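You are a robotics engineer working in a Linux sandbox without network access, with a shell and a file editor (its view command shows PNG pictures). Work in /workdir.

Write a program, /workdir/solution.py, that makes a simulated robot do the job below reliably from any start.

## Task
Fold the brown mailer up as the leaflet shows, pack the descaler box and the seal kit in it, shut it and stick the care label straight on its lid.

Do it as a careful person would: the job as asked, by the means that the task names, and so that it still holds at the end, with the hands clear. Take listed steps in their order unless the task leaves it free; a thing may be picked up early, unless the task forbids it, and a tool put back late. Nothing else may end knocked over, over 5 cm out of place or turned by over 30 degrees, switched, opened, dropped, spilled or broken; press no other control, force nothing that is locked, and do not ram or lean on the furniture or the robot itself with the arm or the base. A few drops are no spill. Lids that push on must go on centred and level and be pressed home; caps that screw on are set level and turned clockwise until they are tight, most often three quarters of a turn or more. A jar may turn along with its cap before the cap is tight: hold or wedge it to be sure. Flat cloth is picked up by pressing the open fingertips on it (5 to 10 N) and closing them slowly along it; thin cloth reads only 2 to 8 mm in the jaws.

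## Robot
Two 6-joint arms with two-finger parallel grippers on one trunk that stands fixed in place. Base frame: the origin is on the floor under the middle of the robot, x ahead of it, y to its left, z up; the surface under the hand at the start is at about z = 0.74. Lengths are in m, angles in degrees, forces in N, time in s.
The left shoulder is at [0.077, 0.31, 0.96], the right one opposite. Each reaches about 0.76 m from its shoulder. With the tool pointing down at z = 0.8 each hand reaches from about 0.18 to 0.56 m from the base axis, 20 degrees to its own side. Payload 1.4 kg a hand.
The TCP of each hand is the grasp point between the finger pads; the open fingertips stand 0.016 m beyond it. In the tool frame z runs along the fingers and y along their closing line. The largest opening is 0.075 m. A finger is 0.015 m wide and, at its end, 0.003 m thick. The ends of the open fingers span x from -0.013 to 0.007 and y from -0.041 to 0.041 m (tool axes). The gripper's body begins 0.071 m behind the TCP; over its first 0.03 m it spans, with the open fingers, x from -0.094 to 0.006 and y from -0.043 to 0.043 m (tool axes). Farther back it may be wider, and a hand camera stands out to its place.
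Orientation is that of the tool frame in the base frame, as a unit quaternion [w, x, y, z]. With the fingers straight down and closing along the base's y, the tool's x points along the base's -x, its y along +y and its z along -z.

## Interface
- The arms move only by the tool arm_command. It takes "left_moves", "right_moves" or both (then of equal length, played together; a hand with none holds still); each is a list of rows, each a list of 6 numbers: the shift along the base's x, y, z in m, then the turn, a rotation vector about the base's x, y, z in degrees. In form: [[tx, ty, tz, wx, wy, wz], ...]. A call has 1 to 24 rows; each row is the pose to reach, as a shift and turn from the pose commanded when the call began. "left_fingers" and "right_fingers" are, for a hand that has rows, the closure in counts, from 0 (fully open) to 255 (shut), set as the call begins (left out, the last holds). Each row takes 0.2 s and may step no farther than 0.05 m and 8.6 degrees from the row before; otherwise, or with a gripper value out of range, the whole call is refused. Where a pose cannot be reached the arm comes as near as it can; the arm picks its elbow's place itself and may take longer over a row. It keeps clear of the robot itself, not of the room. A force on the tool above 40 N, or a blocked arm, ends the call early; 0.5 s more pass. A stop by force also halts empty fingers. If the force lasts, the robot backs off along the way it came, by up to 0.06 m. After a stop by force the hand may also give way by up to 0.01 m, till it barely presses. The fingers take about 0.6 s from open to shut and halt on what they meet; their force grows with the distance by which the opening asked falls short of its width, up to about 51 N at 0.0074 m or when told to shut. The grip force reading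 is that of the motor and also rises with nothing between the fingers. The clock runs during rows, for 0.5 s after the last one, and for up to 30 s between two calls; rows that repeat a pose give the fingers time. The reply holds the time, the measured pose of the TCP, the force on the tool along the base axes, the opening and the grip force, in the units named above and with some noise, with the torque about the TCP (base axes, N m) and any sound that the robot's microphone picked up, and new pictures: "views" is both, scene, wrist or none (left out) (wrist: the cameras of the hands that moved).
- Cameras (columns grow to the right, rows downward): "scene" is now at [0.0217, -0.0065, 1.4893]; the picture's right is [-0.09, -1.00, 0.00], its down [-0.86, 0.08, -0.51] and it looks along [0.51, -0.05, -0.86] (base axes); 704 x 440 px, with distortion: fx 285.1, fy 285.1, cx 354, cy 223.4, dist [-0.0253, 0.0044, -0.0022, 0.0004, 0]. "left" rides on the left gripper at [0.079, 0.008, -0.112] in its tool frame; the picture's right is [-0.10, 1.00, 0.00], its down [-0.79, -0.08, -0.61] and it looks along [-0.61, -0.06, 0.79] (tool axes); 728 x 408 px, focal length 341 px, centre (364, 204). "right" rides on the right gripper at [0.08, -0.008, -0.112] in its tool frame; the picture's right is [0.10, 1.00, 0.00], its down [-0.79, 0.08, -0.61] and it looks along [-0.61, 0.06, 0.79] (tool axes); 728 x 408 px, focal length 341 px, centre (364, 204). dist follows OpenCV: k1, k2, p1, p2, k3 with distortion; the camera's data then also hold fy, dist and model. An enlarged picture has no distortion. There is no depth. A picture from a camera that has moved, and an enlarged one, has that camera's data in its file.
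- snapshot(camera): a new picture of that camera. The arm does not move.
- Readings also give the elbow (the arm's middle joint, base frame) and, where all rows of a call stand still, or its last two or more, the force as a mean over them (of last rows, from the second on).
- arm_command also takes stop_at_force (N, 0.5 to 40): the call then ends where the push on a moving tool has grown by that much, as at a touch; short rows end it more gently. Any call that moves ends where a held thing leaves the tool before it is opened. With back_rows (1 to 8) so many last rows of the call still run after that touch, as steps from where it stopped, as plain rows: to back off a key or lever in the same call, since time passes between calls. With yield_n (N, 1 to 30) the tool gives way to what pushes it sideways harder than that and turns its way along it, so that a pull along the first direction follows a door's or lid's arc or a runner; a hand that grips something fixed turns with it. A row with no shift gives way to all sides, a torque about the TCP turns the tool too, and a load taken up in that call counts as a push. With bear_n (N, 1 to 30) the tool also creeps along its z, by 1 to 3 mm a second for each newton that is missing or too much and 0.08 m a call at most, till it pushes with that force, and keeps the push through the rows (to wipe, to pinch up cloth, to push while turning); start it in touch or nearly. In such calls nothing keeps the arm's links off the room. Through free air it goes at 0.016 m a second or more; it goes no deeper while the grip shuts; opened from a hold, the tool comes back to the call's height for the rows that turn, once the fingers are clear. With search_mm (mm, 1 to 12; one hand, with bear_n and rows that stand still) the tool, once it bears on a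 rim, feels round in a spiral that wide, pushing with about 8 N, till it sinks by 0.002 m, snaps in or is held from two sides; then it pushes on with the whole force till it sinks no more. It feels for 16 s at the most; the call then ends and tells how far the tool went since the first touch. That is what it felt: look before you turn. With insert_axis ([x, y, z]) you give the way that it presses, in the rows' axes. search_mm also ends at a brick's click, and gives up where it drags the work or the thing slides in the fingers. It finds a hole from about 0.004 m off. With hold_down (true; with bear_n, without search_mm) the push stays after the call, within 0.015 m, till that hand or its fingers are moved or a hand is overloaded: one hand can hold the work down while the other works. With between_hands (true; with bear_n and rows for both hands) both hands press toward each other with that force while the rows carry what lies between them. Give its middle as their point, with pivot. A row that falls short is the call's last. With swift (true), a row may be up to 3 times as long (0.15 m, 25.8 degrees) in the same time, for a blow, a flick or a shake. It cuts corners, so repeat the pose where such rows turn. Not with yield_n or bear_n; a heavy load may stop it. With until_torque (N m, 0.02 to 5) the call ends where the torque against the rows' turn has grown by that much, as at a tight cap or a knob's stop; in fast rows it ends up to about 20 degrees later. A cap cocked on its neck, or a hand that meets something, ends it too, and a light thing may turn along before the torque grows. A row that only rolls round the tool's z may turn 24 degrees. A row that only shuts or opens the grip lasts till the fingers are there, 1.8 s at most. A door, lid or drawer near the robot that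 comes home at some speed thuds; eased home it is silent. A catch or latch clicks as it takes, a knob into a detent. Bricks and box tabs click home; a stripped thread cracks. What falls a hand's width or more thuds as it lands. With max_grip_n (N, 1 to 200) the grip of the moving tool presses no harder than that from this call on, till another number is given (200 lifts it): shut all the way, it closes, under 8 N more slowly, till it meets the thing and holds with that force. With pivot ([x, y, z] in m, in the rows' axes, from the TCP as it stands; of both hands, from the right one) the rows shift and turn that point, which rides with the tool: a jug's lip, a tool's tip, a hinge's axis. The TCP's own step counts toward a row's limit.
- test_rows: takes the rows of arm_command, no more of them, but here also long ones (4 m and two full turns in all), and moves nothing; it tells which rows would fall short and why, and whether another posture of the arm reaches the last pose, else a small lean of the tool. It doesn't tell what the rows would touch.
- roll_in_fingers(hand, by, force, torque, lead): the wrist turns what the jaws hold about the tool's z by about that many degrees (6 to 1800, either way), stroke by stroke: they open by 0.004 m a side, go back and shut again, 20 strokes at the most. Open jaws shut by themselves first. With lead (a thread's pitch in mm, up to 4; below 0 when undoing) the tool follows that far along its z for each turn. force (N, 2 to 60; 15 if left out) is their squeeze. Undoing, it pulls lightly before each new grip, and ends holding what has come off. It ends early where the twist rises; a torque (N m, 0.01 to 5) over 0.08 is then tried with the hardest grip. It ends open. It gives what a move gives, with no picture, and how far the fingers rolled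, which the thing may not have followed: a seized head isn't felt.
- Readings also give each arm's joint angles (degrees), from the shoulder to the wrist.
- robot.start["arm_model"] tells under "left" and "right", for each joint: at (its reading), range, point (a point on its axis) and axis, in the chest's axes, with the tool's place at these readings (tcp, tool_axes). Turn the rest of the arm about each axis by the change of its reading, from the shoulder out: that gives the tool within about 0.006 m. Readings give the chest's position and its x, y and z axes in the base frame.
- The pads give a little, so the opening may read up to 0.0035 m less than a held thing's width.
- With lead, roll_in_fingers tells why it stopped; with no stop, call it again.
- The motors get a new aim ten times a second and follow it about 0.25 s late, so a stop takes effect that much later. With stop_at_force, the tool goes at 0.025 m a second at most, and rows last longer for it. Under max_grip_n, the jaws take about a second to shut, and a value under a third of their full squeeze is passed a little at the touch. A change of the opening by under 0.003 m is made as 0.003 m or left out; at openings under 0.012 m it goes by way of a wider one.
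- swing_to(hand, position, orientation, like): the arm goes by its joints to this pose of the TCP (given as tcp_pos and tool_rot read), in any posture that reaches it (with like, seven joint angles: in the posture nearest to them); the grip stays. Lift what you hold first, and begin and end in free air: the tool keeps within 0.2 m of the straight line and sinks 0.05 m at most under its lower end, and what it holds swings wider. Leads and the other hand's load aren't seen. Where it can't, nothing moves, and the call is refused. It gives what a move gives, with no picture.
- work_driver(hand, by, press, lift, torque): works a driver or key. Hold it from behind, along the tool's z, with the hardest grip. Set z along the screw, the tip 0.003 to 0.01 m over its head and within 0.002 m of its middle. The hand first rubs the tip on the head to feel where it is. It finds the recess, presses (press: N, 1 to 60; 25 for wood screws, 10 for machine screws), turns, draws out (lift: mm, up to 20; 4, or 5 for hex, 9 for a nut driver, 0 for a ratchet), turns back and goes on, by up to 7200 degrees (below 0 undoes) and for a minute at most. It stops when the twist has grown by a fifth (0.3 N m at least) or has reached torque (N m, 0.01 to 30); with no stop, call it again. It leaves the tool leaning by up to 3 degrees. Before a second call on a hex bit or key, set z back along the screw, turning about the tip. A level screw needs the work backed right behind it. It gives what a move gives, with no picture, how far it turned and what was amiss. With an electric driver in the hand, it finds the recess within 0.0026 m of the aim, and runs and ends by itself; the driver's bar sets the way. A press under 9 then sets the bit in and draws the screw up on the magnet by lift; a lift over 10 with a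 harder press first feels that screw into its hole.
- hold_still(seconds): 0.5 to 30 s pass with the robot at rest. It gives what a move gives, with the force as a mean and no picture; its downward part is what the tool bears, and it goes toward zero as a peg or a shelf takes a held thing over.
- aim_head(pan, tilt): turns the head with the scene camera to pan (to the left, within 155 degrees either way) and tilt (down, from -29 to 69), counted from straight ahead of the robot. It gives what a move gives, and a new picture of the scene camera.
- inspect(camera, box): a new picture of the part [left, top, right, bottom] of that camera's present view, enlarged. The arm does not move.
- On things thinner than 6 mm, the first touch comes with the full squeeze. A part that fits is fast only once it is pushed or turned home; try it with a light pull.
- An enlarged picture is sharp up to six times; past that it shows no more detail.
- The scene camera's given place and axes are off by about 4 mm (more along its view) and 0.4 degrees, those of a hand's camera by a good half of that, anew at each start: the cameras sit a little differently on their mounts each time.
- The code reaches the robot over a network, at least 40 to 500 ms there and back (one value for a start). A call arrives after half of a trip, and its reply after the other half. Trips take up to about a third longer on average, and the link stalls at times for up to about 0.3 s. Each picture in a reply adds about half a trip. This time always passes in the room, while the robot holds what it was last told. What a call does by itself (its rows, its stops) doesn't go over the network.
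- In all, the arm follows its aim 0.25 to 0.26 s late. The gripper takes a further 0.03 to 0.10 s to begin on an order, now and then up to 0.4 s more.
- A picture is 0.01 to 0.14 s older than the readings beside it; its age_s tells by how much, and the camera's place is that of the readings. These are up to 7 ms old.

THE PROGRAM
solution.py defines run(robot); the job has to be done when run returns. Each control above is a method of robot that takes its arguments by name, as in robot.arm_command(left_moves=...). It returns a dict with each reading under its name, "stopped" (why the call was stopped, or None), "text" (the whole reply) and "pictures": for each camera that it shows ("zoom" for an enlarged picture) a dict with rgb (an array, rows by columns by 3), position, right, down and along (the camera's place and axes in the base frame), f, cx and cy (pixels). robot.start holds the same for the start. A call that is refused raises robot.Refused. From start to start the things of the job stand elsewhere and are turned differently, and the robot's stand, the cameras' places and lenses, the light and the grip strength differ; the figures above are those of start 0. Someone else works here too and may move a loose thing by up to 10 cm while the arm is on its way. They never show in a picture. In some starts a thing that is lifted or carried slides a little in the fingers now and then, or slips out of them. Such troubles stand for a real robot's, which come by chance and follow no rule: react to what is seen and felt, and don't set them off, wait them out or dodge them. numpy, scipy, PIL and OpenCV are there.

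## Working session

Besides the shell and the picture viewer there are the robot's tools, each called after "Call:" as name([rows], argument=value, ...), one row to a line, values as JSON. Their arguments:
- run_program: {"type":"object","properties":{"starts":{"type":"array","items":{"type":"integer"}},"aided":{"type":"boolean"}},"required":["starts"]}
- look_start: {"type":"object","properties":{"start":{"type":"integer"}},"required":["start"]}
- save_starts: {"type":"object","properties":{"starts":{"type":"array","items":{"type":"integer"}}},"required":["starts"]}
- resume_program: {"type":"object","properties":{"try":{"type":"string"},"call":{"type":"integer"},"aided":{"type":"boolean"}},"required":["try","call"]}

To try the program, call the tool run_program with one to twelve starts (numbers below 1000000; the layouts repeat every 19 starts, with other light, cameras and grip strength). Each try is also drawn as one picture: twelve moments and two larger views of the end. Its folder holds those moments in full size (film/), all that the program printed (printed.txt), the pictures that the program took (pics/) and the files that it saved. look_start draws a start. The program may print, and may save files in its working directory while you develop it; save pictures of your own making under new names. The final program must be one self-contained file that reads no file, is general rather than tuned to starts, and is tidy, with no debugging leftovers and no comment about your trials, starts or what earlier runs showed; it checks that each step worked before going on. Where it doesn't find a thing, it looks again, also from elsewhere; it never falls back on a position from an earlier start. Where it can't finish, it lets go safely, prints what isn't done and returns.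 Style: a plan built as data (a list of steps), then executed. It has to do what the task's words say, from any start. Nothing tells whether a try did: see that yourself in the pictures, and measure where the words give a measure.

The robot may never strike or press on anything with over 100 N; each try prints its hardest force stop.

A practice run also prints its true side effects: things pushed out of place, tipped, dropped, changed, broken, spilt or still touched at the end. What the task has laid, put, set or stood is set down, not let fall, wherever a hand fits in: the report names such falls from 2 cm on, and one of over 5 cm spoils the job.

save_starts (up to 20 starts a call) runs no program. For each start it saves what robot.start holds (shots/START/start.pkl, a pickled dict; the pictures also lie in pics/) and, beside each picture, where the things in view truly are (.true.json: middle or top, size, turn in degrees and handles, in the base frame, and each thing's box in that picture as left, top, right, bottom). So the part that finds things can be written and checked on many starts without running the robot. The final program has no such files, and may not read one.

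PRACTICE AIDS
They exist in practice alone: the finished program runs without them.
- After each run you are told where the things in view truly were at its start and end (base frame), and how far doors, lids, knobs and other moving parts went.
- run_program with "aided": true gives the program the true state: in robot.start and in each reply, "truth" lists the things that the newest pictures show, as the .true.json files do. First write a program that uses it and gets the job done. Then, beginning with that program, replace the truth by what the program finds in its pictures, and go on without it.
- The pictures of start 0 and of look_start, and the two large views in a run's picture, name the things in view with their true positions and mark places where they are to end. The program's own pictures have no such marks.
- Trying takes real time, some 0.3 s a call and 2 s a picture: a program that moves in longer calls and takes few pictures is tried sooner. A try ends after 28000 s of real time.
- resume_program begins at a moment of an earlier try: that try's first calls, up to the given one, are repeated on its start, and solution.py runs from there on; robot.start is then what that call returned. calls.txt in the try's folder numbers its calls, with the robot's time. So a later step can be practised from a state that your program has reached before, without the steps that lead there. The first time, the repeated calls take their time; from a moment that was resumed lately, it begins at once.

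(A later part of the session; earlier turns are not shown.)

```bash
cd /workdir && cat src/a_geometry.py src/b_arm.py
```

```text
"""Folds a card mailer with two arms, packs it, shuts it and sticks a label on its lid.

Lengths are in mm, with z counted from the table top, and angles in degrees.
The mailer's frame has u along its length to the right and v toward its lid.
"""
import re
from collections import namedtuple
from itertools import islice

import cv2
import numpy as np
from scipy.ndimage import distance_transform_edt, map_coordinates
from scipy.optimize import least_squares
from scipy.spatial.transform import Rotation

RIGHT, LEFT = 1, -1
HAND = {RIGHT: "right", LEFT: "left"}


class Trouble(Exception):
    """Something keeps a step from going on."""


# ---------------------------------------------------------------- geometry

def vec(*values):
    return np.array(values, float)


X, Y, Z = np.eye(3)
TABLE_TOP = vec(0, 0, 740)


def sin(degrees):
    return np.sin(np.radians(degrees))


def cos(degrees):
    return np.cos(np.radians(degrees))


def wrap(degrees, period=360):
    return (degrees + period / 2) % period - period / 2


def heading(direction):
    return np.degrees(np.arctan2(direction[..., 1], direction[..., 0]))


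def turn(axis, degrees):
    """Rotation matrix about a unit axis, or a stack of them for an array of angles."""
    cross = np.array([[0, -axis[2], axis[1]], [axis[2], 0, -axis[0]], [-axis[1], axis[0], 0]])
    angle = np.radians(degrees)[..., None, None]
    return np.eye(3) + np.sin(angle) * cross + (1 - np.cos(angle)) * (cross @ cross)


def from_rotvec(degrees):
    return Rotation.from_rotvec(np.radians(degrees)).as_matrix()


def to_rotvec(matrix):
    return np.degrees(Rotation.from_matrix(matrix).as_rotvec())


def apply(matrices, vectors):
    return (matrices @ vectors[..., None])[..., 0]


def grid(*axes):
    return np.stack(np.meshgrid(*axes, indexing="ij"), -1).reshape(-1, len(axes)).astype(float)


def edge_blends(faces, spacing):
    """Weights that turn the corners of polygons into evenly spaced points on their edges, and the edges' directions."""
    ends = np.cumsum([len(face) for face in faces])
    corners, following = np.concatenate(faces), np.arange(ends[-1]) + 1
    following[ends - 1] = np.r_[0, ends[:-1]]
    edges = corners[following] - corners
    lengths = np.linalg.norm(edges, axis=1)
    counts = np.int32(lengths / spacing) * (lengths > 2 * spacing)
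    edge = np.repeat(np.arange(len(corners)), counts)
    share = np.concatenate([(np.arange(count) + .5) / max(count, 1) for count in counts])[:, None]
    unit = np.eye(len(corners))
    return unit[edge] * (1 - share) + unit[following[edge]] * share, edges[edge] / lengths[edge, None]


def rectangle(length, width, z=0):
    return vec((-1, -1, 1), (1, -1, 1), (1, 1, 1), (-1, 1, 1)) * (length / 2, width / 2, z)


class Frame:
    """A place and a heading on the table."""

    def __init__(self, x, y, yaw):
        self.pose = vec(x, y, wrap(yaw))
        self.origin, self.yaw, self.axes = vec(x, y, 0), wrap(yaw), turn(Z, yaw)

    def out(self, points):
        return self.origin + np.asarray(points) @ self.axes.T

    def into(self, points):
        return (np.asarray(points) - self.origin) @ self.axes

    def shifted(self, u, v, yaw=0):
        return Frame(*self.out((u, v, 0))[:2], self.yaw + yaw)

    def gap_to(self, other):
        """How far apart two frames are, with a degree counted as 2 mm."""
        return max(np.linalg.norm(self.origin - other.origin), 2 * abs(wrap(self.yaw - other.yaw)))


AHEAD = Frame(0, 0, -90)


class View(namedtuple("View", "rgb place axes focal centre distortion")):
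    """A picture with the camera that took it."""

    @classmethod
    def of(cls, picture):
        axes = np.array([picture["right"], picture["down"], picture["along"]], float).T
        return cls(picture["rgb"], np.array(picture["position"]) * 1000 - TABLE_TOP, axes,
                   vec(picture["f"], picture.get("fy", picture["f"])), vec(picture["cx"], picture["cy"]),
                   picture.get("dist"))

    def moved(self, change):
        return self._replace(place=self.place + change[:3], axes=from_rotvec(change[3:]) @ self.axes)

    def shrunk(self, times):
        rgb = cv2.resize(self.rgb, None, fx=1 / times, fy=1 / times, interpolation=cv2.INTER_AREA)
        return self._replace(rgb=rgb, focal=self.focal / times, centre=self.centre / times)

    def onto(self, pixels, z):
        """Where the rays of these pixels come to a height, leaving distortion aside."""
        rays = np.column_stack([(pixels - self.centre) / self.focal, np.ones(len(pixels))]) @ self.axes.T
        return self.place + rays * ((z - self.place[2]) / np.minimum(rays[:, 2:], -.01))

    def project(self, points):
        seen = (points - self.place) @ self.axes
        x, y = np.moveaxis(seen[..., :2] / np.maximum(seen[..., 2:], 1), -1, 0)
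        if self.distortion is not None:
            k1, k2, p1, p2, k3 = self.distortion
            r2 = x * x + y * y
            gain = 1 + r2 * (k1 + r2 * (k2 + r2 * k3))
            x, y = (x * gain + 2 * p1 * x * y + p2 * (r2 + 2 * x * x),
                    y * gain + p1 * (r2 + 2 * y * y) + 2 * p2 * x * y)
        return self.centre + self.focal * np.stack([x, y], -1)

    def sample(self, image, pixels):
        """The image's values at these pixels; nan outside the picture."""
        return map_coordinates(image, [pixels[..., 1] - .5, pixels[..., 0] - .5], order=1, cval=np.nan)


# ---------------------------------------------------------------- the mailer's blank

Panel = namedtuple("Panel", "parent hinge axis corners")
EAR = [(78.4, 47.8), (115.5, 47.8), (119.8, 52), (119.8, 86.8), (95, 101.4), (78.4, 102.4)]
WING = [(72.8, 106), (80, 106.9), (89, 110), (97.5, 115.5), (106, 123), (114, 132.5), (122.5, 144),
        (122.5, 171.5), (72.8, 189)]
TUCK = [(68.7, 194), (68.7, 225), (67, 233.5), (62.3, 240.6), (55, 245.3), (46.7, 247)]
NOTCH = [(0, -93.6), (5.2, -95), (9, -98.7), (10.3, -103.8), (78.4, -103.8)]
HALF_CARD = .75


def flat(corners, side=RIGHT):
    return np.array([(side * u, v, 0) for u, v in corners], float)


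def symmetric(right_half):
    left_half = [corner for corner in right_half[::-1] if corner[0]]
    return np.vstack([flat(right_half), flat(left_half, LEFT)])


def part(name, side):
    return f"{HAND[side]} {name}"


def make_panels():
    panels = {
        "floor": Panel(None, None, None, symmetric([(80.6, -46), (80.6, 46)])),
        "front wall": Panel("floor", -46 * Y, -X, symmetric(NOTCH + [(78.4, -46)])),
        "back wall": Panel("floor", 46 * Y, X, symmetric([(78.4, 46), (78.4, 103.8)])),
        "lid": Panel("back wall", 103.8 * Y, X, symmetric([(72.8, 103.8), (72.8, 194)])),
        "tuck flap": Panel("lid", 194 * Y, X, symmetric(TUCK))}
    for side in HAND:
        for name, parent, u, corners in (
                ("front ear", "front wall", 78.4, [(u, -v) for u, v in EAR]),
                ("back ear", "back wall", 78.4, EAR),
                ("lid wing", "lid", 72.8, WING),
                ("outer wall", "floor", 80.6, [(80.6, -46.8), (138.7, -46.8), (138.7, 46.8), (80.6, 46.8)]),
                ("wall top", part("outer wall", side), 138.7,
                 [(138.7, -43.7), (143.7, -43.5), (143.7, 43.5), (138.7, 43.7)]),
                ("inner wall", part("wall top", side), 143.7,
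                 [(143.7, -43.5), (199.6, -41), (199.6, 41), (143.7, 43.5)])):
            panels[part(name, side)] = Panel(parent, side * u * X, -side * Y, flat(corners, side))
    return panels


PANELS = make_panels()
BLANK = HALF_CARD * Z + symmetric(
    NOTCH + [(u, -v) for u, v in EAR[:0:-1]]
    + [(115.5, -46.8), (138.7, -46.8), (138.7, -43.7), (199.6, -41), (199.6, 41), (138.7, 43.7), (138.7, 46.8),
       (115.5, 46.8)] + EAR[1:] + WING[1:] + [(72.8, 194)] + TUCK)
BLANK_MIDDLE = vec(0, 45, 0)


def placements(angles):
    """Rotation and shift of each panel when the creases stand at these angles."""
    placed = {"floor": (np.eye(3), HALF_CARD * Z)}
    for name, panel in PANELS.items():
        if panel.parent:
            rotation, shift = placed[panel.parent]
            folded = rotation @ turn(panel.axis, angles.get(name, 0))
            placed[name] = folded, shift + (rotation - folded) @ panel.hinge
    return placed


# ---------------------------------------------------------------- the arms

SHOULDER_OFFSET, UPPER_ARM, FOREARM, WRIST = 20, 264, vec(245, 0, 60), 74
ELBOW_STRAIGHT = -np.degrees(np.arctan2(FOREARM[0], FOREARM[2]))
TOOL_AT_ZERO = np.column_stack([-Z, Y, X])
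WRIST_TO_TCP = vec(43.9, 0, 166.4)
FINGERTIP = vec(.5, 0, 16)
LINK_MASSES = vec(1.47, .98, .47, .4, .6)
JOINT_STIFFNESS = vec(80, 80, 80, 20, 10, 10) * 1000
JOINT_FRICTION = vec(.14, .4, .24, .33, .22, .18)
# An arm's errors: joint offsets, the shoulder's shift and turn, the camera's, and four joints' sag.
USUAL_ERRORS = np.r_[np.zeros(18), .05, .08, .35, .3]
ERROR_SPREAD = vec(.7, .7, .7, 2, 2, 2.5, 8, 8, 5, .6, .6, .6, 2, 2, 2, .22, .22, .22, .06, .08, .35, .3)
Sighting = namedtuple("Sighting", "joints mount_place mount_axes place axes weight")


class Arm:
    """Kinematics of one arm, as its motors read it and as its hand camera shows it to be."""

    def __init__(self, side, start):
        model = start["arm_model"][HAND[side]]
        chest = np.array(start["chest position"]) * 1000 - TABLE_TOP
        self.base = chest + np.array(model["point"][0]) * (1000, 1000, 0)
        ranges = np.delete(np.array(model["range"]), 2, 0) - vec(0, 0, 90, 0, 90, 0)[:, None]
        self.low, self.high = np.sort(ranges * vec(side, 1, 1, 1, side, side)[:, None]).T
        self.low[2] = max(self.low[2], ELBOW_STRAIGHT + 5)
        self.errors = USUAL_ERRORS
        self.sightings = []

    def chain(self, joints):
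        """Points on the six joint axes with the TCP after them, the axes, and the tool's orientation."""
        yaw, shoulder, elbow, pitch, swing, roll = np.moveaxis(joints, -1, 0)
        plane = turn(Z, yaw)
        wrist = plane @ turn(Y, shoulder + elbow + pitch)
        tool = wrist @ turn(Z, -swing) @ turn(X, roll) @ TOOL_AT_ZERO
        links = [np.broadcast_to(self.base, tool.shape[:-1]), plane @ X * SHOULDER_OFFSET,
                 plane @ turn(Y, shoulder) @ Z * UPPER_ARM, plane @ turn(Y, shoulder + elbow) @ FOREARM,
                 wrist @ X * WRIST, np.zeros(tool.shape[:-1]), tool @ WRIST_TO_TCP]
        axes = [plane @ Z, plane @ Y, plane @ Y, plane @ Y, -wrist @ Z, tool @ Z]
        return np.cumsum(links, 0), np.array(axes), tool

    def forward(self, joints):
        points, _, tool = self.chain(joints)
        return points[-1], tool

    def inverse(self, tcp, tool):
        """Joint angles for poses of the TCP; nan where they are out of reach."""
        wrist = tcp - tool @ WRIST_TO_TCP - self.base
        yaw = heading(wrist)
        rest = turn(Z, -yaw) @ tool @ TOOL_AT_ZERO.T
        swing = np.arcsin(np.clip(-rest[..., 1, 0], -1, 1))
        slope = np.arctan2(-rest[..., 2, 0], rest[..., 0, 0])
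        roll = np.arctan2(-rest[..., 1, 2], rest[..., 1, 1])
        out = np.hypot(wrist[..., 0], wrist[..., 1]) - SHOULDER_OFFSET - WRIST * np.cos(slope)
        up = wrist[..., 2] + WRIST * np.sin(slope)
        forearm = np.linalg.norm(FOREARM)
        cosine = (out ** 2 + up ** 2 - UPPER_ARM ** 2 - forearm ** 2) / (2 * UPPER_ARM * forearm)
        bend = np.arccos(np.where(np.abs(cosine) < 1, cosine, np.nan))
        shoulder = np.arctan2(out, up) - np.arctan2(forearm * np.sin(bend), UPPER_ARM + forearm * cosine)
        elbow = bend + np.radians(ELBOW_STRAIGHT)
        return np.stack([yaw, *np.degrees([shoulder, elbow, wrap(slope - shoulder - elbow, 2 * np.pi), swing, roll])], -1)

    def margin(self, joints):
        """Degrees left to the nearest joint limit."""
        return np.nan_to_num(np.minimum(joints - self.low, self.high - joints).min(-1), nan=-90)

    def torques(self, joints, force, point):
        """Joint torques that push with this force at this point of the tool."""
        points, axes, tool = self.chain(joints)
        lever = points[-1] + apply(tool, point) - points[:6]
        return np.moveaxis((np.cross(lever, force) * axes).sum(-1), 0, -1)

    def slack(self, joints, errors):
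        """How far each joint truly stands from its reading."""
        points, axes, tool = self.chain(joints)
        middles = [*(points[1:4] + points[2:5]) / 2, points[5], points[5] + tool @ Z * 85]
        slack = errors[:6] + 0 * joints
        for joint in (1, 2, 3, 4):
            moment = sum(np.cross(middle - points[joint], -.00981 * mass * Z)
                         for middle, mass in zip(middles[joint - 1:], LINK_MASSES[joint - 1:]))
            slack[..., joint] += errors[17 + joint] * (moment * axes[joint]).sum(-1)
        return slack

    def true_pose(self, joints, errors=None):
        errors = self.errors if errors is None else errors
        tcp, tool = self.forward(joints + self.slack(joints, errors))
        askew = from_rotvec(errors[9:12])
        return self.base + errors[6:9] + (tcp - self.base) @ askew.T, askew @ tool

    def joints_for(self, tcp, tool):
        """The joint readings at which the TCP truly is at these poses."""
        askew = from_rotvec(self.errors[9:12])
        joints = self.inverse(self.base + (tcp - self.base - self.errors[6:9]) @ askew, askew.T @ tool)
        return joints - self.slack(joints - self.errors[:6], self.errors)

    def camera_pose(self, joints, mount_place, mount_axes, errors):
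        tcp, tool = self.true_pose(joints, errors)
        return tcp + apply(tool, mount_place + errors[12:15]), tool @ from_rotvec(errors[15:18]) @ mount_axes

    def mount(self, view, joints):
        tcp, tool = self.forward(joints)
        return (view.place - tcp) @ tool, tool.T @ view.axes

    def true_view(self, view, joints):
        place, axes = self.camera_pose(joints, *self.mount(view, joints), self.errors)
        return view._replace(place=place, axes=axes)

    def sight(self, view, joints, faces):
        """Measures the camera's true pose by its picture of the flat blank, and learns from it."""
        believed = self.true_view(view, joints)
        fit = fit_rim(lit_warmth(view), .06, lambda change: (believed.moved(change), faces), np.zeros(6),
                      vec(20, 20, 20, 4, 4, 4), (40, 25, 12, 6, 4, 3) if len(self.sightings) < 3 else (15, 8, 4, 3))
        if fit.matches < 130:
            return False
        measured = believed.moved(fit.values)
        # The arm also stands a little off in ways that no model catches, about its TCP.
        about_tcp = np.eye(6)
        about_tcp[:3, 3:] = -np.cross(np.eye(3), np.radians(self.true_pose(joints)[0] - measured.place)).T
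        doubt = np.linalg.inv(fit.information) + about_tcp * vec(.5, .5, .4, .12, .12, .12) ** 2 @ about_tcp.T
        self.sightings.append(Sighting(joints, *self.mount(view, joints), measured.place, measured.axes,
                                       np.linalg.inv(np.linalg.cholesky(doubt))))
        self.learn()
        return True

    def learn(self):
        """Fits the arm's errors to the camera poses that were measured."""
        seen = Sighting(*map(np.array, zip(*self.sightings)))

        def misfit(errors):
            place, axes = self.camera_pose(seen.joints, seen.mount_place, seen.mount_axes, errors)
            off = np.hstack([place - seen.place, to_rotvec(axes @ seen.axes.transpose(0, 2, 1))])
            return np.r_[(errors - USUAL_ERRORS) / ERROR_SPREAD, apply(seen.weight, off).ravel()]

        self.errors = least_squares(misfit, self.errors, loss="soft_l1", f_scale=2, max_nfev=15).x
```

```bash
cd /workdir && cat src/e_moves.py
```

```text
# ---------------------------------------------------------------- hand movements, in the mailer's frame

BLADE = vec(*[(x, way * half, -back) for x, back, half in ((6.5, 0, 1.7), (-5.5, 0, 1.7), (7, 8, 3.1), (-12.8, 8, 3.1))
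              for way in (1, -1)])
LID_HINGE, LID_DEPTH, WING_HINGE = vec(0, 46, 58.5), 90.2, vec(72.8, 46, 58.5)


def resting(yaw=0):
    """Beside the mailer, clear of it however it is folded."""
    return Way((190, -20, 115), aim(yaw, 22))


def against(point, normal, tool, force):
    """The closed fingers lying against a face of the card and pushing along its normal."""
    return Way(point - normal * ((BLADE @ tool.T @ normal).max() + HALF_CARD), tool, force * normal)


def look_up(table, value):
    """Interpolates the rows of a table by its first column."""
    keys, *columns = vec(*table).T
    return [np.interp(value, keys, column) for column in columns]


Hold = namedtuple("Hold", "at lean tilt force")
ON_FLOOR = Hold((45, 15, 3), 0, 30, 24)
BEFORE_LID = Hold((35, -12, 3), -25, 40, 24)
ON_OUTER_WALL = Hold((126, 0, 3), 0, 30, 24)
IN_TRAY = Hold((8, 3, 3), -30, 24, 15)
ON_WALL_TOP = Hold((79, -12, 60.5), -20, 30, 10)


def hold_down(side, hold):
    (u, v, z), tool = hold.at, aim(0, hold.tilt, hold.lean)
    return [move(side, [Way((140, -20, 110), tool), Way((u, v, 95), tool), Way((u, v, z + 7), tool), Way(hold.at, tool),
                        Way(hold.at, tool, -hold.force * Z)], 0)]


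def let_go(side, hold):
    return [move(side, [hold.at[2] + 1, 95, Way((140, -20, 110), aim(0, hold.tilt, hold.lean)), resting()])]


class Flap(namedtuple("Flap", "hinge outward length yaw lean")):
    """A flap that lies on the table and is raised by its free edge."""

    def way(self, out, up, tilt=3, push_out=0, push_up=0, jaws=0):
        along_u, along_v, _ = self.outward
        tool = aim(self.yaw, tilt * along_u + self.lean * abs(along_v), tilt * along_v - self.lean * abs(along_u))
        return Way(self.hinge + out * self.outward + up * Z, tool, push_out * self.outward + push_up * Z,
                   (0, np.sign(tool[:, 1] @ self.outward) * jaws / 2))

    def pad(self, beyond, up, push_in=0, push_up=0):
        """The outer pad of the open hand, this far beyond the free edge."""
        return self.way(self.length + beyond, up, 3, -push_in, push_up, OPEN)

    def pad_on_arc(self, angle, push=4.5, beyond=0):
        return self.pad(self.length * (cos(angle) - 1) + beyond, self.length * sin(angle),
                        push * cos(angle), -push * sin(angle) / 2)

    def pry(self, side):
        """Bends the flap up with a pad on its edge, in three ever deeper bites, so that it stays off the table."""
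        pad, arc = self.pad, self.pad_on_arc
        bite = [pad(0, 0, 4.5, -3), pad(0, 0, 6, -3), pad(0, 0, 4.5)]
        rise = [arc(angle) for angle in (2, 4, 6, 8, 11, 14, 18, 22, 26, 30, 35, 40, 45)]
        return [move(side, [pad(12, 80), pad(10, 15)], OPEN),
                move(side, [pad(8, 8), pad(4, 3), pad(4, 0, 0, -3)], step=5),
                move(side, bite + [pad(0, 2.5, 4.5)] * 2 + [pad(1, 2.5), pad(3, 0, 0, -3)], step=2),
                move(side, bite + rise[:9], step=8),
                move(side, [arc(20, 2), arc(14, 1), arc(8, 0, 1), arc(5, 0, 5), pad(3, 0, 0, -2)], step=3),
                move(side, bite + rise, step=8, wait=2),
                move(side, [arc(36, 1.5), arc(28, 1), arc(20, 0), arc(12, 0, 2), arc(8, 0, 10)], step=3),
                move(side, [80])]

    def slip_under(self, side, z=4, depth=2):
        """Brings the closed fingers under the free edge."""
        return [move(side, [self.way(self.length + 14, 80, 22)], 0),
                move(side, [self.way(self.length + 14, z + 8, 22)]),
                move(side, [self.way(self.length + 8, z, 22), self.way(self.length - depth, z, 22, -1)], step=4)]

    def behind(self, angle, tilt=22, push_in=0, push=.7, depth=9):
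        """The closed fingers behind the flap when it stands at this angle."""
        slope = max(angle, 100 - tilt)
        height = HALF_CARD + self.length * sin(angle) - depth * sin(slope) - 2 * cos(slope) * (angle > 90)
        return self.way(self.length * cos(angle) - depth * cos(slope) + 2.5 * sin(slope), max(1, height), tilt,
                        -push * sin(angle) - push_in * cos(angle), push * cos(angle) - push_in * sin(angle))


SIDE_FLAP = Flap(vec(141, -15, 0), X, 58.6, 0, 0)
FRONT_FLAP = Flap(vec(50, -46, 0), -Y, 57.8, 90, 0)
WING_FLAP = Flap(vec(72.8, 158, 0), X, 49.7, 0, 15)


def pry_side(side):
    return SIDE_FLAP.pry(side) + [move(side, [resting()])]


def pry_wing(side):
    return WING_FLAP.pry(side) + [move(side, [resting()])]


def pry_front(side):
    return [move(side, [resting(90)])] + FRONT_FLAP.pry(side) + [move(side, [resting(90), resting()])]


def lift_overhanging_front(side):
    """Where the front wall stands out over the table's edge, the fingers get under it at once."""
    rise = [FRONT_FLAP.behind(angle, push_in=1) for angle in range(10, 51, 8)]
    return ([move(side, [resting(90), Way((120, -110, 100), aim(90, 0, -22))])] + FRONT_FLAP.slip_under(side, -7, 3)
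            + [move(side, rise + rise[-2:0:-1], step=6), move(side, [FRONT_FLAP.way(75, 12, 22), 90, resting(90), resting()])])


def behind_lid(angle, radius, tilt=50, push=0, u=58, lean=0):
    """The closed fingers behind the lid, which stands in line with the back wall at this angle."""
    normal = vec(0, -sin(angle), cos(angle))
    on_lid = vec(u, 46 + radius * cos(angle), HALF_CARD + radius * sin(angle))
    return Way(on_lid - normal * (6 * sin(angle) + 2 * abs(cos(angle)) + HALF_CARD), aim(0, tilt, lean), push * normal)


def raising_lid(angle, push=.4):
    way = behind_lid(angle, np.interp(angle, (20, 70, 90, 120), (110, 105, 85, 50)),
                     np.interp(angle, (10, 40, 130, 150), (54, 50, 50, 45)), push,
                     np.interp(angle, (10, 45, 80), (75, 70, 58)), np.interp(angle, (20, 60), (-18, 0)))
    return way._replace(force=way.force + np.interp(angle, (30, 70), (-1.5, 0)) * X)


def raise_lid(side):
    """Gets under the lid by way of its wing, raises it with the back wall and lets it down again."""
    wedge = [Way((u, 156, z), aim(0, tilt, -18), -push * X) for u, z, tilt, push in ((98, 5, 46, 0), (88, 4, 52, 1), (77, 4, 54, 1.5))]
    return WING_FLAP.slip_under(side) + [
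        move(side, [WING_FLAP.behind(angle, angle + 6, 1, .4) for angle in (20, 26, 32)], step=8),
        move(side, wedge, step=5),
        move(side, [raising_lid(angle) for angle in (5, 10, 15, 20, 30, 40)], step=8),
        move(side, [raising_lid(angle) for angle in (50, 60, 70, 80, 85)], step=12),
        move(side, [behind_lid(angle, 105, u=62) for angle in range(75, 14, -10)], step=12)]


def crease_back_wall(side):
    """Folds the back wall far over, so that it springs back to upright."""
    return [move(side, [behind_lid(angle, 105, push=.2, u=62) for angle in range(25, 76, 10)]
                 + [raising_lid(angle) for angle in range(80, 131, 10)], step=12),
            move(side, [raising_lid(140, 1), raising_lid(150, 2), raising_lid(158, 3), raising_lid(165, 4)], step=10, wait=40),
            move(side, [behind_lid(angle, 48) for angle in range(150, 74, -10)], step=8),
            move(side, [Way((150, 75, 70), aim(0, 45)), Way((190, 60, 100), aim(0, 35)), resting()])]


def straighten_wing(side):
    """Bends the pried wing back, out of the way of the side wall."""
    def pinch(angle, out=41, up=115):
        lid = turn(X, np.interp(angle, (-45, 10), (4, 0))) @ turn(Z, -angle)
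        return Way(vec(72.8, 46, HALF_CARD) + lid @ (out, 0, up), lid @ aim(90, 17))

    return [move(side, [Way((170, -10, 170), aim(45, 22)), pinch(27, 55, 160)], 44),
            move(side, [pinch(27)]),
            move(side, [pinch(27)], 0, wait=3),
            move(side, [pinch(angle) for angle in np.linspace(27, -38, 9)], wait=15),
            move(side, [pinch(angle) for angle in np.linspace(-38, -8, 4)]),
            move(side, [pinch(-8)], 44, wait=2),
            move(side, [pinch(-8, 55, 165), Way((180, -10, 160), aim(60, 22)), resting()])]


def crease_front_wall(side):
    behind = FRONT_FLAP.behind
    return [move(side, [resting(90), Way((120, -110, 100), aim(90, 0, -22))])] + FRONT_FLAP.slip_under(side) + [
        move(side, [behind(angle, push_in=2) for angle in range(16, 65, 8)], step=8),
        move(side, [behind(angle) for angle in range(72, 137, 8)], step=8),
        move(side, [behind(144, push=1.5), behind(152, push=2.5), behind(160, push=3.5), behind(165, push=4)], step=8, wait=40),
        move(side, [behind(angle, push=0) for angle in range(150, 69, -10)] + [90], step=8),
        move(side, [resting(90), resting()])]


def behind_ear(end, angle, postures, radius=32, push=.45):
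    """The fingers behind an ear of the back (end 1) or front (-1) wall; postures: angle, height, yaw, tilt, lean."""
    height, *posture = look_up(postures, angle)
    on_ear = vec(78.4 + radius * cos(angle), end * (46 - radius * sin(angle)), height)
    return against(on_ear, vec(-sin(angle), -end * cos(angle), 0), aim(*posture), push)


def fold_back_ear(side):
    """Sweeps the ear in low down, where it does not jam, then higher up and far over."""
    low = (0, 7, 0, 40, 5), (34, 8, 0, 40, -5), (68, 9, 0, 45, -25), (100, 9, 0, 48, -28)
    high = ((34, 22, 0, 42, -12), (60, 22, 0, 46, -24), (90, 19, 10, 48, -30), (100, 18, 45, 45, -30),
            (112, 17, 80, 35, -28), (130, 15, 90, 5, -26), (165, 11, 90, 0, -28))
    back = (90, 6, 90, 5, -12), (120, 7, 90, 0, -20), (150, 10, 90, 0, -26)
    return [move(side, [Way(at, aim(0, 40, 5)) for at in ((165, 75, 90), (155, 75, 14))], 0),
            move(side, [Way((112, 72, 8), aim(0, 40, 5))]),
            move(side, [behind_ear(1, angle, low) for angle in np.linspace(-12, 104, 13)], wait=8),
            move(side, [behind_ear(1, angle, low, push=0) for angle in range(90, 29, -15)]),
            move(side, [behind_ear(1, angle, high) for angle in range(30, 151, 10)]),
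            move(side, [behind_ear(1, angle, high, push=.9) for angle in (158, 167)], wait=20),
            move(side, [behind_ear(1, angle, back, push=0) for angle in range(150, 104, -15)] + [Way((95, -4, 8), aim(90, 5, -10))]),
            move(side, [Way((110, -10, 40), aim(90, 5, -10)), Way((130, -15, 90), aim(90, 10, -5)), resting(90), resting()])]


def fold_front_ear(side):
    sweep = ((-10, 7, -55, 7, -10), (10, 8, -55, 7, -14), (30, 9, -48, 7, -20), (50, 10, -45, 9, -25),
             (90, 10, -45, 21, -26), (130, 8, -45, 35, -14), (150, 6, -42, 40, -6), (170, 6, -35, 35, 4))
    back = [(angle, 5, *posture) for angle, _, *posture in sweep]
    first, last = aim(-55, 7, -10), aim(-45, 21, -26)
    return [move(side, [Way((160, -70, 100), aim(-30, 10, -5)), Way((125, -80, 90), first)], 0),
            move(side, [Way((113, -76, 8), first)]),
            move(side, [behind_ear(-1, angle, sweep, 36) for angle in range(-20, 151, 10)]),
            move(side, [behind_ear(-1, angle, sweep, 36, 1) for angle in (160, 170)], wait=15),
            move(side, [behind_ear(-1, angle, back, 36, 0) for angle in range(160, 89, -14)] + [Way((100, -15, 8), last)]),
            move(side, [Way((125, -15, 90), last), resting()])]


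def right_back_wall(side):
    """Nudges the back wall upright again."""
    return [move(side, [Way((190, 90, 110), aim(0, 40)), behind_lid(48, 100, u=150)], 0),
            move(side, [behind_lid(48, 100, u=62)]),
            move(side, [behind_lid(angle, 100, push=.1, u=62) for angle in (55, 65, 75, 83, 87)], step=10),
            move(side, [behind_lid(65, 100, u=62), Way((165, 95, 110), aim(0, 45)), Way((190, 70, 110), aim(0, 35)), resting()])]


def right_front_wall(side):
    def at(u, v, z):
        return Way((u, v, z), aim(90, 0, -22))

    return [move(side, [resting(90), at(120, -100, 100), at(50, -80, 90), at(50, -76, 48)], 0),
            move(side, [at(50, -46, 48)], step=5),
            move(side, [at(50, -70, 48), at(60, -80, 90), at(120, -100, 100), resting(90), resting()])]


def behind_inner_wall(outer, inner, radius, tilt, lean=0, jaws=0, push=.2, v=-4):
    """The outer finger behind the inner wall, given the slopes of the outer and the inner wall."""
    middle, normal = (outer + inner) / 2, vec(-sin(inner), 0, cos(inner))
    top = vec(80.6 + 58.1 * cos(outer) + 2.5 * cos(middle), v, HALF_CARD + 58.1 * sin(outer) + 2.5 * sin(middle))
    return Way(top + radius * vec(cos(inner), 0, sin(inner)) - normal * (2.5 if inner < 150 else 1),
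               aim(0, tilt, lean), push * normal, (0, jaws / 2))


def roll_side_wall(side):
    """Raises the side flap against the ears and turns its inner wall over them."""
    def under_edge(outer, inner, tilt):
        slope, way = max(inner, 100 - tilt), behind_inner_wall(outer, inner, 58, tilt, v=-15)
        return way._replace(at=way.at - 10 * vec(cos(slope), 0, sin(slope)), force=way.force - .5 * X)

    rise = (32, 47, 46, 0), (42, 47, 44, -5), (52, 47, 38, -12), (62, 47, 30, -20), (72, 47, 22, -27), (82, 45, 14, -30), (88, 45, 8, -32)
    return SIDE_FLAP.slip_under(side) + [
        move(side, [under_edge(*each) for each in ((2, 16, 26), (6, 25, 32), (11, 33, 38), (17, 42, 44), (24, 49, 46))], step=8),
        move(side, [behind_inner_wall(outer, outer + 22, *rest) for outer, *rest in rise], step=10),
        move(side, [behind_inner_wall(88, 110, 45, 5, -32, 48)], 48),
        move(side, [behind_inner_wall(90, inner, 44, 0, -32, 48, .45) for inner in range(130, 211, 20)], step=10)] + squeeze_side_wall(side)


def around_side_wall(z, push=0, jaws=0):
    return Way((83 if jaws else 78.1, -4, z), aim(0, 0, -32), -push * Z, (0, -jaws / 2))


def squeeze_side_wall(side):
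    return [move(side, [around_side_wall(27, jaws=32)], 32),
            move(side, [around_side_wall(20, jaws=24), around_side_wall(15, jaws=24)], 24),
            move(side, [around_side_wall(18)], 0, wait=3, grip=200)]


def drag_side_wall(side, grip):
    """Drags the squeezed double wall down, so that its tab clicks into the floor."""
    push = 1.6 * grip
    return [move(side, [around_side_wall(18)], 0, wait=4, grip=grip),
            move(side, [around_side_wall(17, push / 2), around_side_wall(15, push), around_side_wall(12, push)], step=2, wait=2),
            move(side, [around_side_wall(14)])]


def leave_side_wall(side):
    return [move(side, [around_side_wall(14)], 26, wait=1, grip=200),
            move(side, [100, Way((170, -25, 110), aim(0, 15, -20)), resting()])]


def fold_wing(side):
    postures = (0, 90, 45, 0), (60, 90, 47, -8), (120, 90, 45, -16), (175, 90, 40, -25)

    def behind(angle, push=.4):
        wing = turn(X, np.interp(angle, (0, 20, 90, 150, 175), (0, 8, 0, -8, -12)) * (push > 0)) @ turn(Z, -angle)
        return against(WING_HINGE + wing @ (40, 0, 50), wing @ -Y, aim(*look_up(postures, angle)), push)

    return [move(side, [Way((170, -10, 120), aim(90, 35)), Way((165, 72, 115), aim(90, 45))], 0),
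            move(side, [behind(angle) for angle in (-35, *range(-10, 172, 13), 172)], wait=12),
            move(side, [behind(angle, 0) for angle in (150, 130, 110, 95)] + [Way((100, 0, 110), aim(90, 45, -10))]),
            move(side, [Way((170, -15, 120), aim(90, 30)), resting()])]


def on_tuck_flap(lid, tuck, radius, u):
    """A point of the tuck flap and the flap's turn from upright, given the angles of its and the lid's creases."""
    flap = turn(X, lid + tuck)
    return LID_HINGE + u * X + turn(X, lid) @ Z * LID_DEPTH + flap @ Z * radius, flap


def crease_tuck_flap(side):
    def pinch(lid, tuck, radius=33):
        point, flap = on_tuck_flap(lid, tuck, radius, 20)
        return Way(point, flap @ aim(90, 25))

    return [move(side, [Way((170, -10, 200), aim(60, 22)), Way((90, 40, 235), aim(90, 25)), pinch(0, 0, 75)], 44),
            move(side, [pinch(0, 0)]),
            move(side, [pinch(0, 0)], 0, wait=3),
            move(side, [pinch(-15 * share, 90 * share) for share in np.linspace(0, 1, 9)], wait=8),
            move(side, [pinch(-5, 45)]),
            move(side, [pinch(-5, 45)], 30, wait=2),
            move(side, [pinch(-5, 45, 75), Way((170, -20, 200), aim(90, 22)), resting(90), resting()])]


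def shut_lid(side, jaws=42):
    """The half open hand caps the tuck flap: the front finger steers it in, the rear one drives the lid down."""
    def cap(lid, tuck):
        point, flap = on_tuck_flap(lid, tuck, 35, 25)
        point, normal, leans = point + flap @ Y, turn(X, lid) @ Y, np.linspace(-35, 5, 81)
        rear_tips = point + jaws * turn(X, -leans) @ Y
        lean = leans[np.abs((rear_tips - LID_HINGE) @ normal - 1).argmin()] if lid > 25 else 3
        return Way(point, turn(X, -lean) @ aim(90, 25),
                   -.6 * flap @ Y - .5 * normal * (lid > 25), (6, jaws / 2))

    caps = [cap(*each) for each in ((0, 20), (2, 40), (5, 60), (8, 80), (10, 95), (14, 106), (22, 110), (32, 111),
                                    (42, 112), (50, 112), (56, 112), (60, 112), (64, 112))]
    radius = np.linalg.norm((caps[-1].at - jaws * caps[-1].tool @ Y - LID_HINGE)[1:])

    def on_lid(lid, lean, push):
        return Way(LID_HINGE + turn(X, lid) @ (25, 1, radius), turn(X, -lean) @ aim(90, 25), -push * turn(X, lid) @ Y, (6, -jaws / 2))

    return [move(side, [resting(90), Way((170, -20, 200), aim(90, 22)), caps[0]._replace(at=caps[0].at + (0, -10, 40), force=0 * Z)], jaws),
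            move(side, caps[:6]),
            move(side, caps[6:9]),
            move(side, caps[9:], step=6),
            move(side, [on_lid(66, -20, 1.5), on_lid(70, -10, 1.5), on_lid(75, -2, 1.5)], step=6),
            move(side, [on_lid(82, 2, 2), on_lid(88, 2, 2), on_lid(90, 2, 2), on_lid(90, 3, 5)], step=6, wait=3),
            move(side, [on_lid(90, 3, 0), on_lid(70, 3, 0), 110], step=5),
            move(side, [resting(90), resting()])]


def over_goods(z, lean=-33):
    return Way((0, -3, z), aim(0, 0, lean))


def take_goods(side, bottom, lean):
    """In a frame on the goods whose v runs along them."""
    return [move(side, [over_goods(45, lean)], 66),
            move(side, [over_goods(bottom + 8, lean)], step=8),
            move(side, [over_goods(bottom + 8, lean)], 0, wait=5, grip=15),
            move(side, [over_goods(30, lean), over_goods(100, lean)])]


def over_tray(u, v, z, push=0):
    return Way((u, v, z), aim(0, 0, -33), -push * Z)


def bring_goods(side, u):
    return [move(side, [over_tray(170, -30, 100), over_tray(u, -25, 100)])]


def put_goods(side, u):
    """Sets the goods down against the back wall, which leaves the tuck flap room before them."""
    return [move(side, [over_tray(u, 3, 80)]),
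            move(side, [over_tray(u, 3, 18), over_tray(u, 8, 17), over_tray(u, 7, 9, 1)], step=8),
            move(side, [over_tray(u, 7, 9.5)], 55, wait=2, grip=200),
            move(side, [over_tray(u, 5, 30), over_tray(u, -15, 100), over_tray(170, -30, 110), resting()])]


def carrying(start, goal):
    """Both hands take the shut mailer between them and slide it to another place; in its frame at the start."""
    shift, turning = start.into(goal.origin), wrap(goal.yaw - start.yaw)

    def at(side, share, u, z, push=0):
        turned = turn(Z, side * turning * share)
        return Way(share * shift * (side, 1, 0) + turned @ (u, 0, z), turn(Z, side * turning * share / 2) @ aim(0, 26, -18),
                   -push * turned @ X)

    stages = ([(0, 115, 90), (0, 95, 28)], [(0, 83, 28), (0, 83, 28, 4)], [(share, 83, 28, 4) for share in np.linspace(0, 1, 9)],
              [(1, 86, 28), (1, 100, 30), (1, 120, 95)])
    return [Move({side: [at(side, *each) for each in stage] for side in HAND}, 0, step)
            for stage, step in zip(stages, (25, 5, 15, 15))]


LABEL_ON_LID = vec(20, 0, 60)


class LabelGrip(namedtuple("LabelGrip", "swing slope")):
    """The right hand comes at the label's front edge sloping down, and swung to the left."""

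    def way(self, at, v, z):
        return Way(at + vec(0, v, z), turn(X, -self.slope) @ turn(Z, self.swing) @ aim(-90, 0, -90))

    def approach(self, at):
        return [move(RIGHT, [self.way(at, -15, 65), self.way(at, -35, 25)], 22)]

    def peel(self, at):
        return [move(RIGHT, [self.way(at, -35, 7)]),
                move(RIGHT, [self.way(at, -10, 0)], step=6),
                move(RIGHT, [self.way(at, -10, 1)], 0, wait=4),
                move(RIGHT, [self.way(at, -12, 11), self.way(at, -14, 21), self.way(at, -15, 65)], step=5)]

    def lay(self, at):
        """The left hand pins the label to the lid while the gluey right finger is drawn out from under it."""
        def pin(u, z, push=0):
            return Way((u - at[0], at[1] + 5, at[2] + z), aim(90, 35, 10), -push * Z)

        return [Move({RIGHT: [self.way(at, -15, 70)], LEFT: [pin(120, 70)]}, 0),
                move(RIGHT, [self.way(at, -11, 18)], step=10),
                move(RIGHT, [self.way(at, -16, 2)], step=3, wait=2),
                move(LEFT, [pin(22, 30), pin(22, 8)]),
                move(LEFT, [pin(22, 1), pin(22, 1, 10)], step=4),
                move(RIGHT, [self.way(at, -14, 8)], 12, wait=2),
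                move(RIGHT, [self.way(at, -38, 8)], step=3),
                move(RIGHT, [self.way(at, -40, 40), self.way(at, -15, 70)], step=8),
                move(LEFT, [pin(22, 2), pin(22, 30), pin(150, 70)])]


def press_label(side, at):
    """Dabs the label all over, from its middle outward."""
    spots = sorted(grid([-32, -11, 11, 32], [-17, 0, 17], [0]), key=lambda spot: abs(spot[0]))
    dabs = [Way((at + spot) * (side, 1, 1) + z * Z, aim(0, 15, -15), -push * Z)
            for spot in spots for z, push in ((6, 0), (.5, 4), (.5, 4), (6, 0))]
    return [move(side, [Way((100, 0, 120), aim(0, 15, -15)), dabs[0]._replace(at=dabs[0].at + 25 * Z)], 0),
            move(side, dabs, step=12), move(side, [110, resting()])]


def shove_board(distance, yaw, lean):
    """In a frame on the board's edge whose -u is the way that the left hand pushes it."""
    stages = [(-10, 90)], [(-10, 10)], [(-8, 5), (distance, 5), (distance - 6, 6)], [(distance - 10, 110)]
    return [move(LEFT, [Way((u, 0, z), aim(yaw, 0, lean), touch=(6 * (yaw > 0), 0)) for u, z in stage], 0, step=step)
            for stage, step in zip(stages, (25, 25, 4, 25))]


def pin_down(side, at, lean):
    return [move(side, [Way(at + z * Z, aim(0, 10, lean), -push * Z) for z, push in stage], 0)
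            for stage in ([(90, 0)], [(9, 0), (2.5, 0), (2.5, 15)], [(3, 0), (110, 0)])]
```

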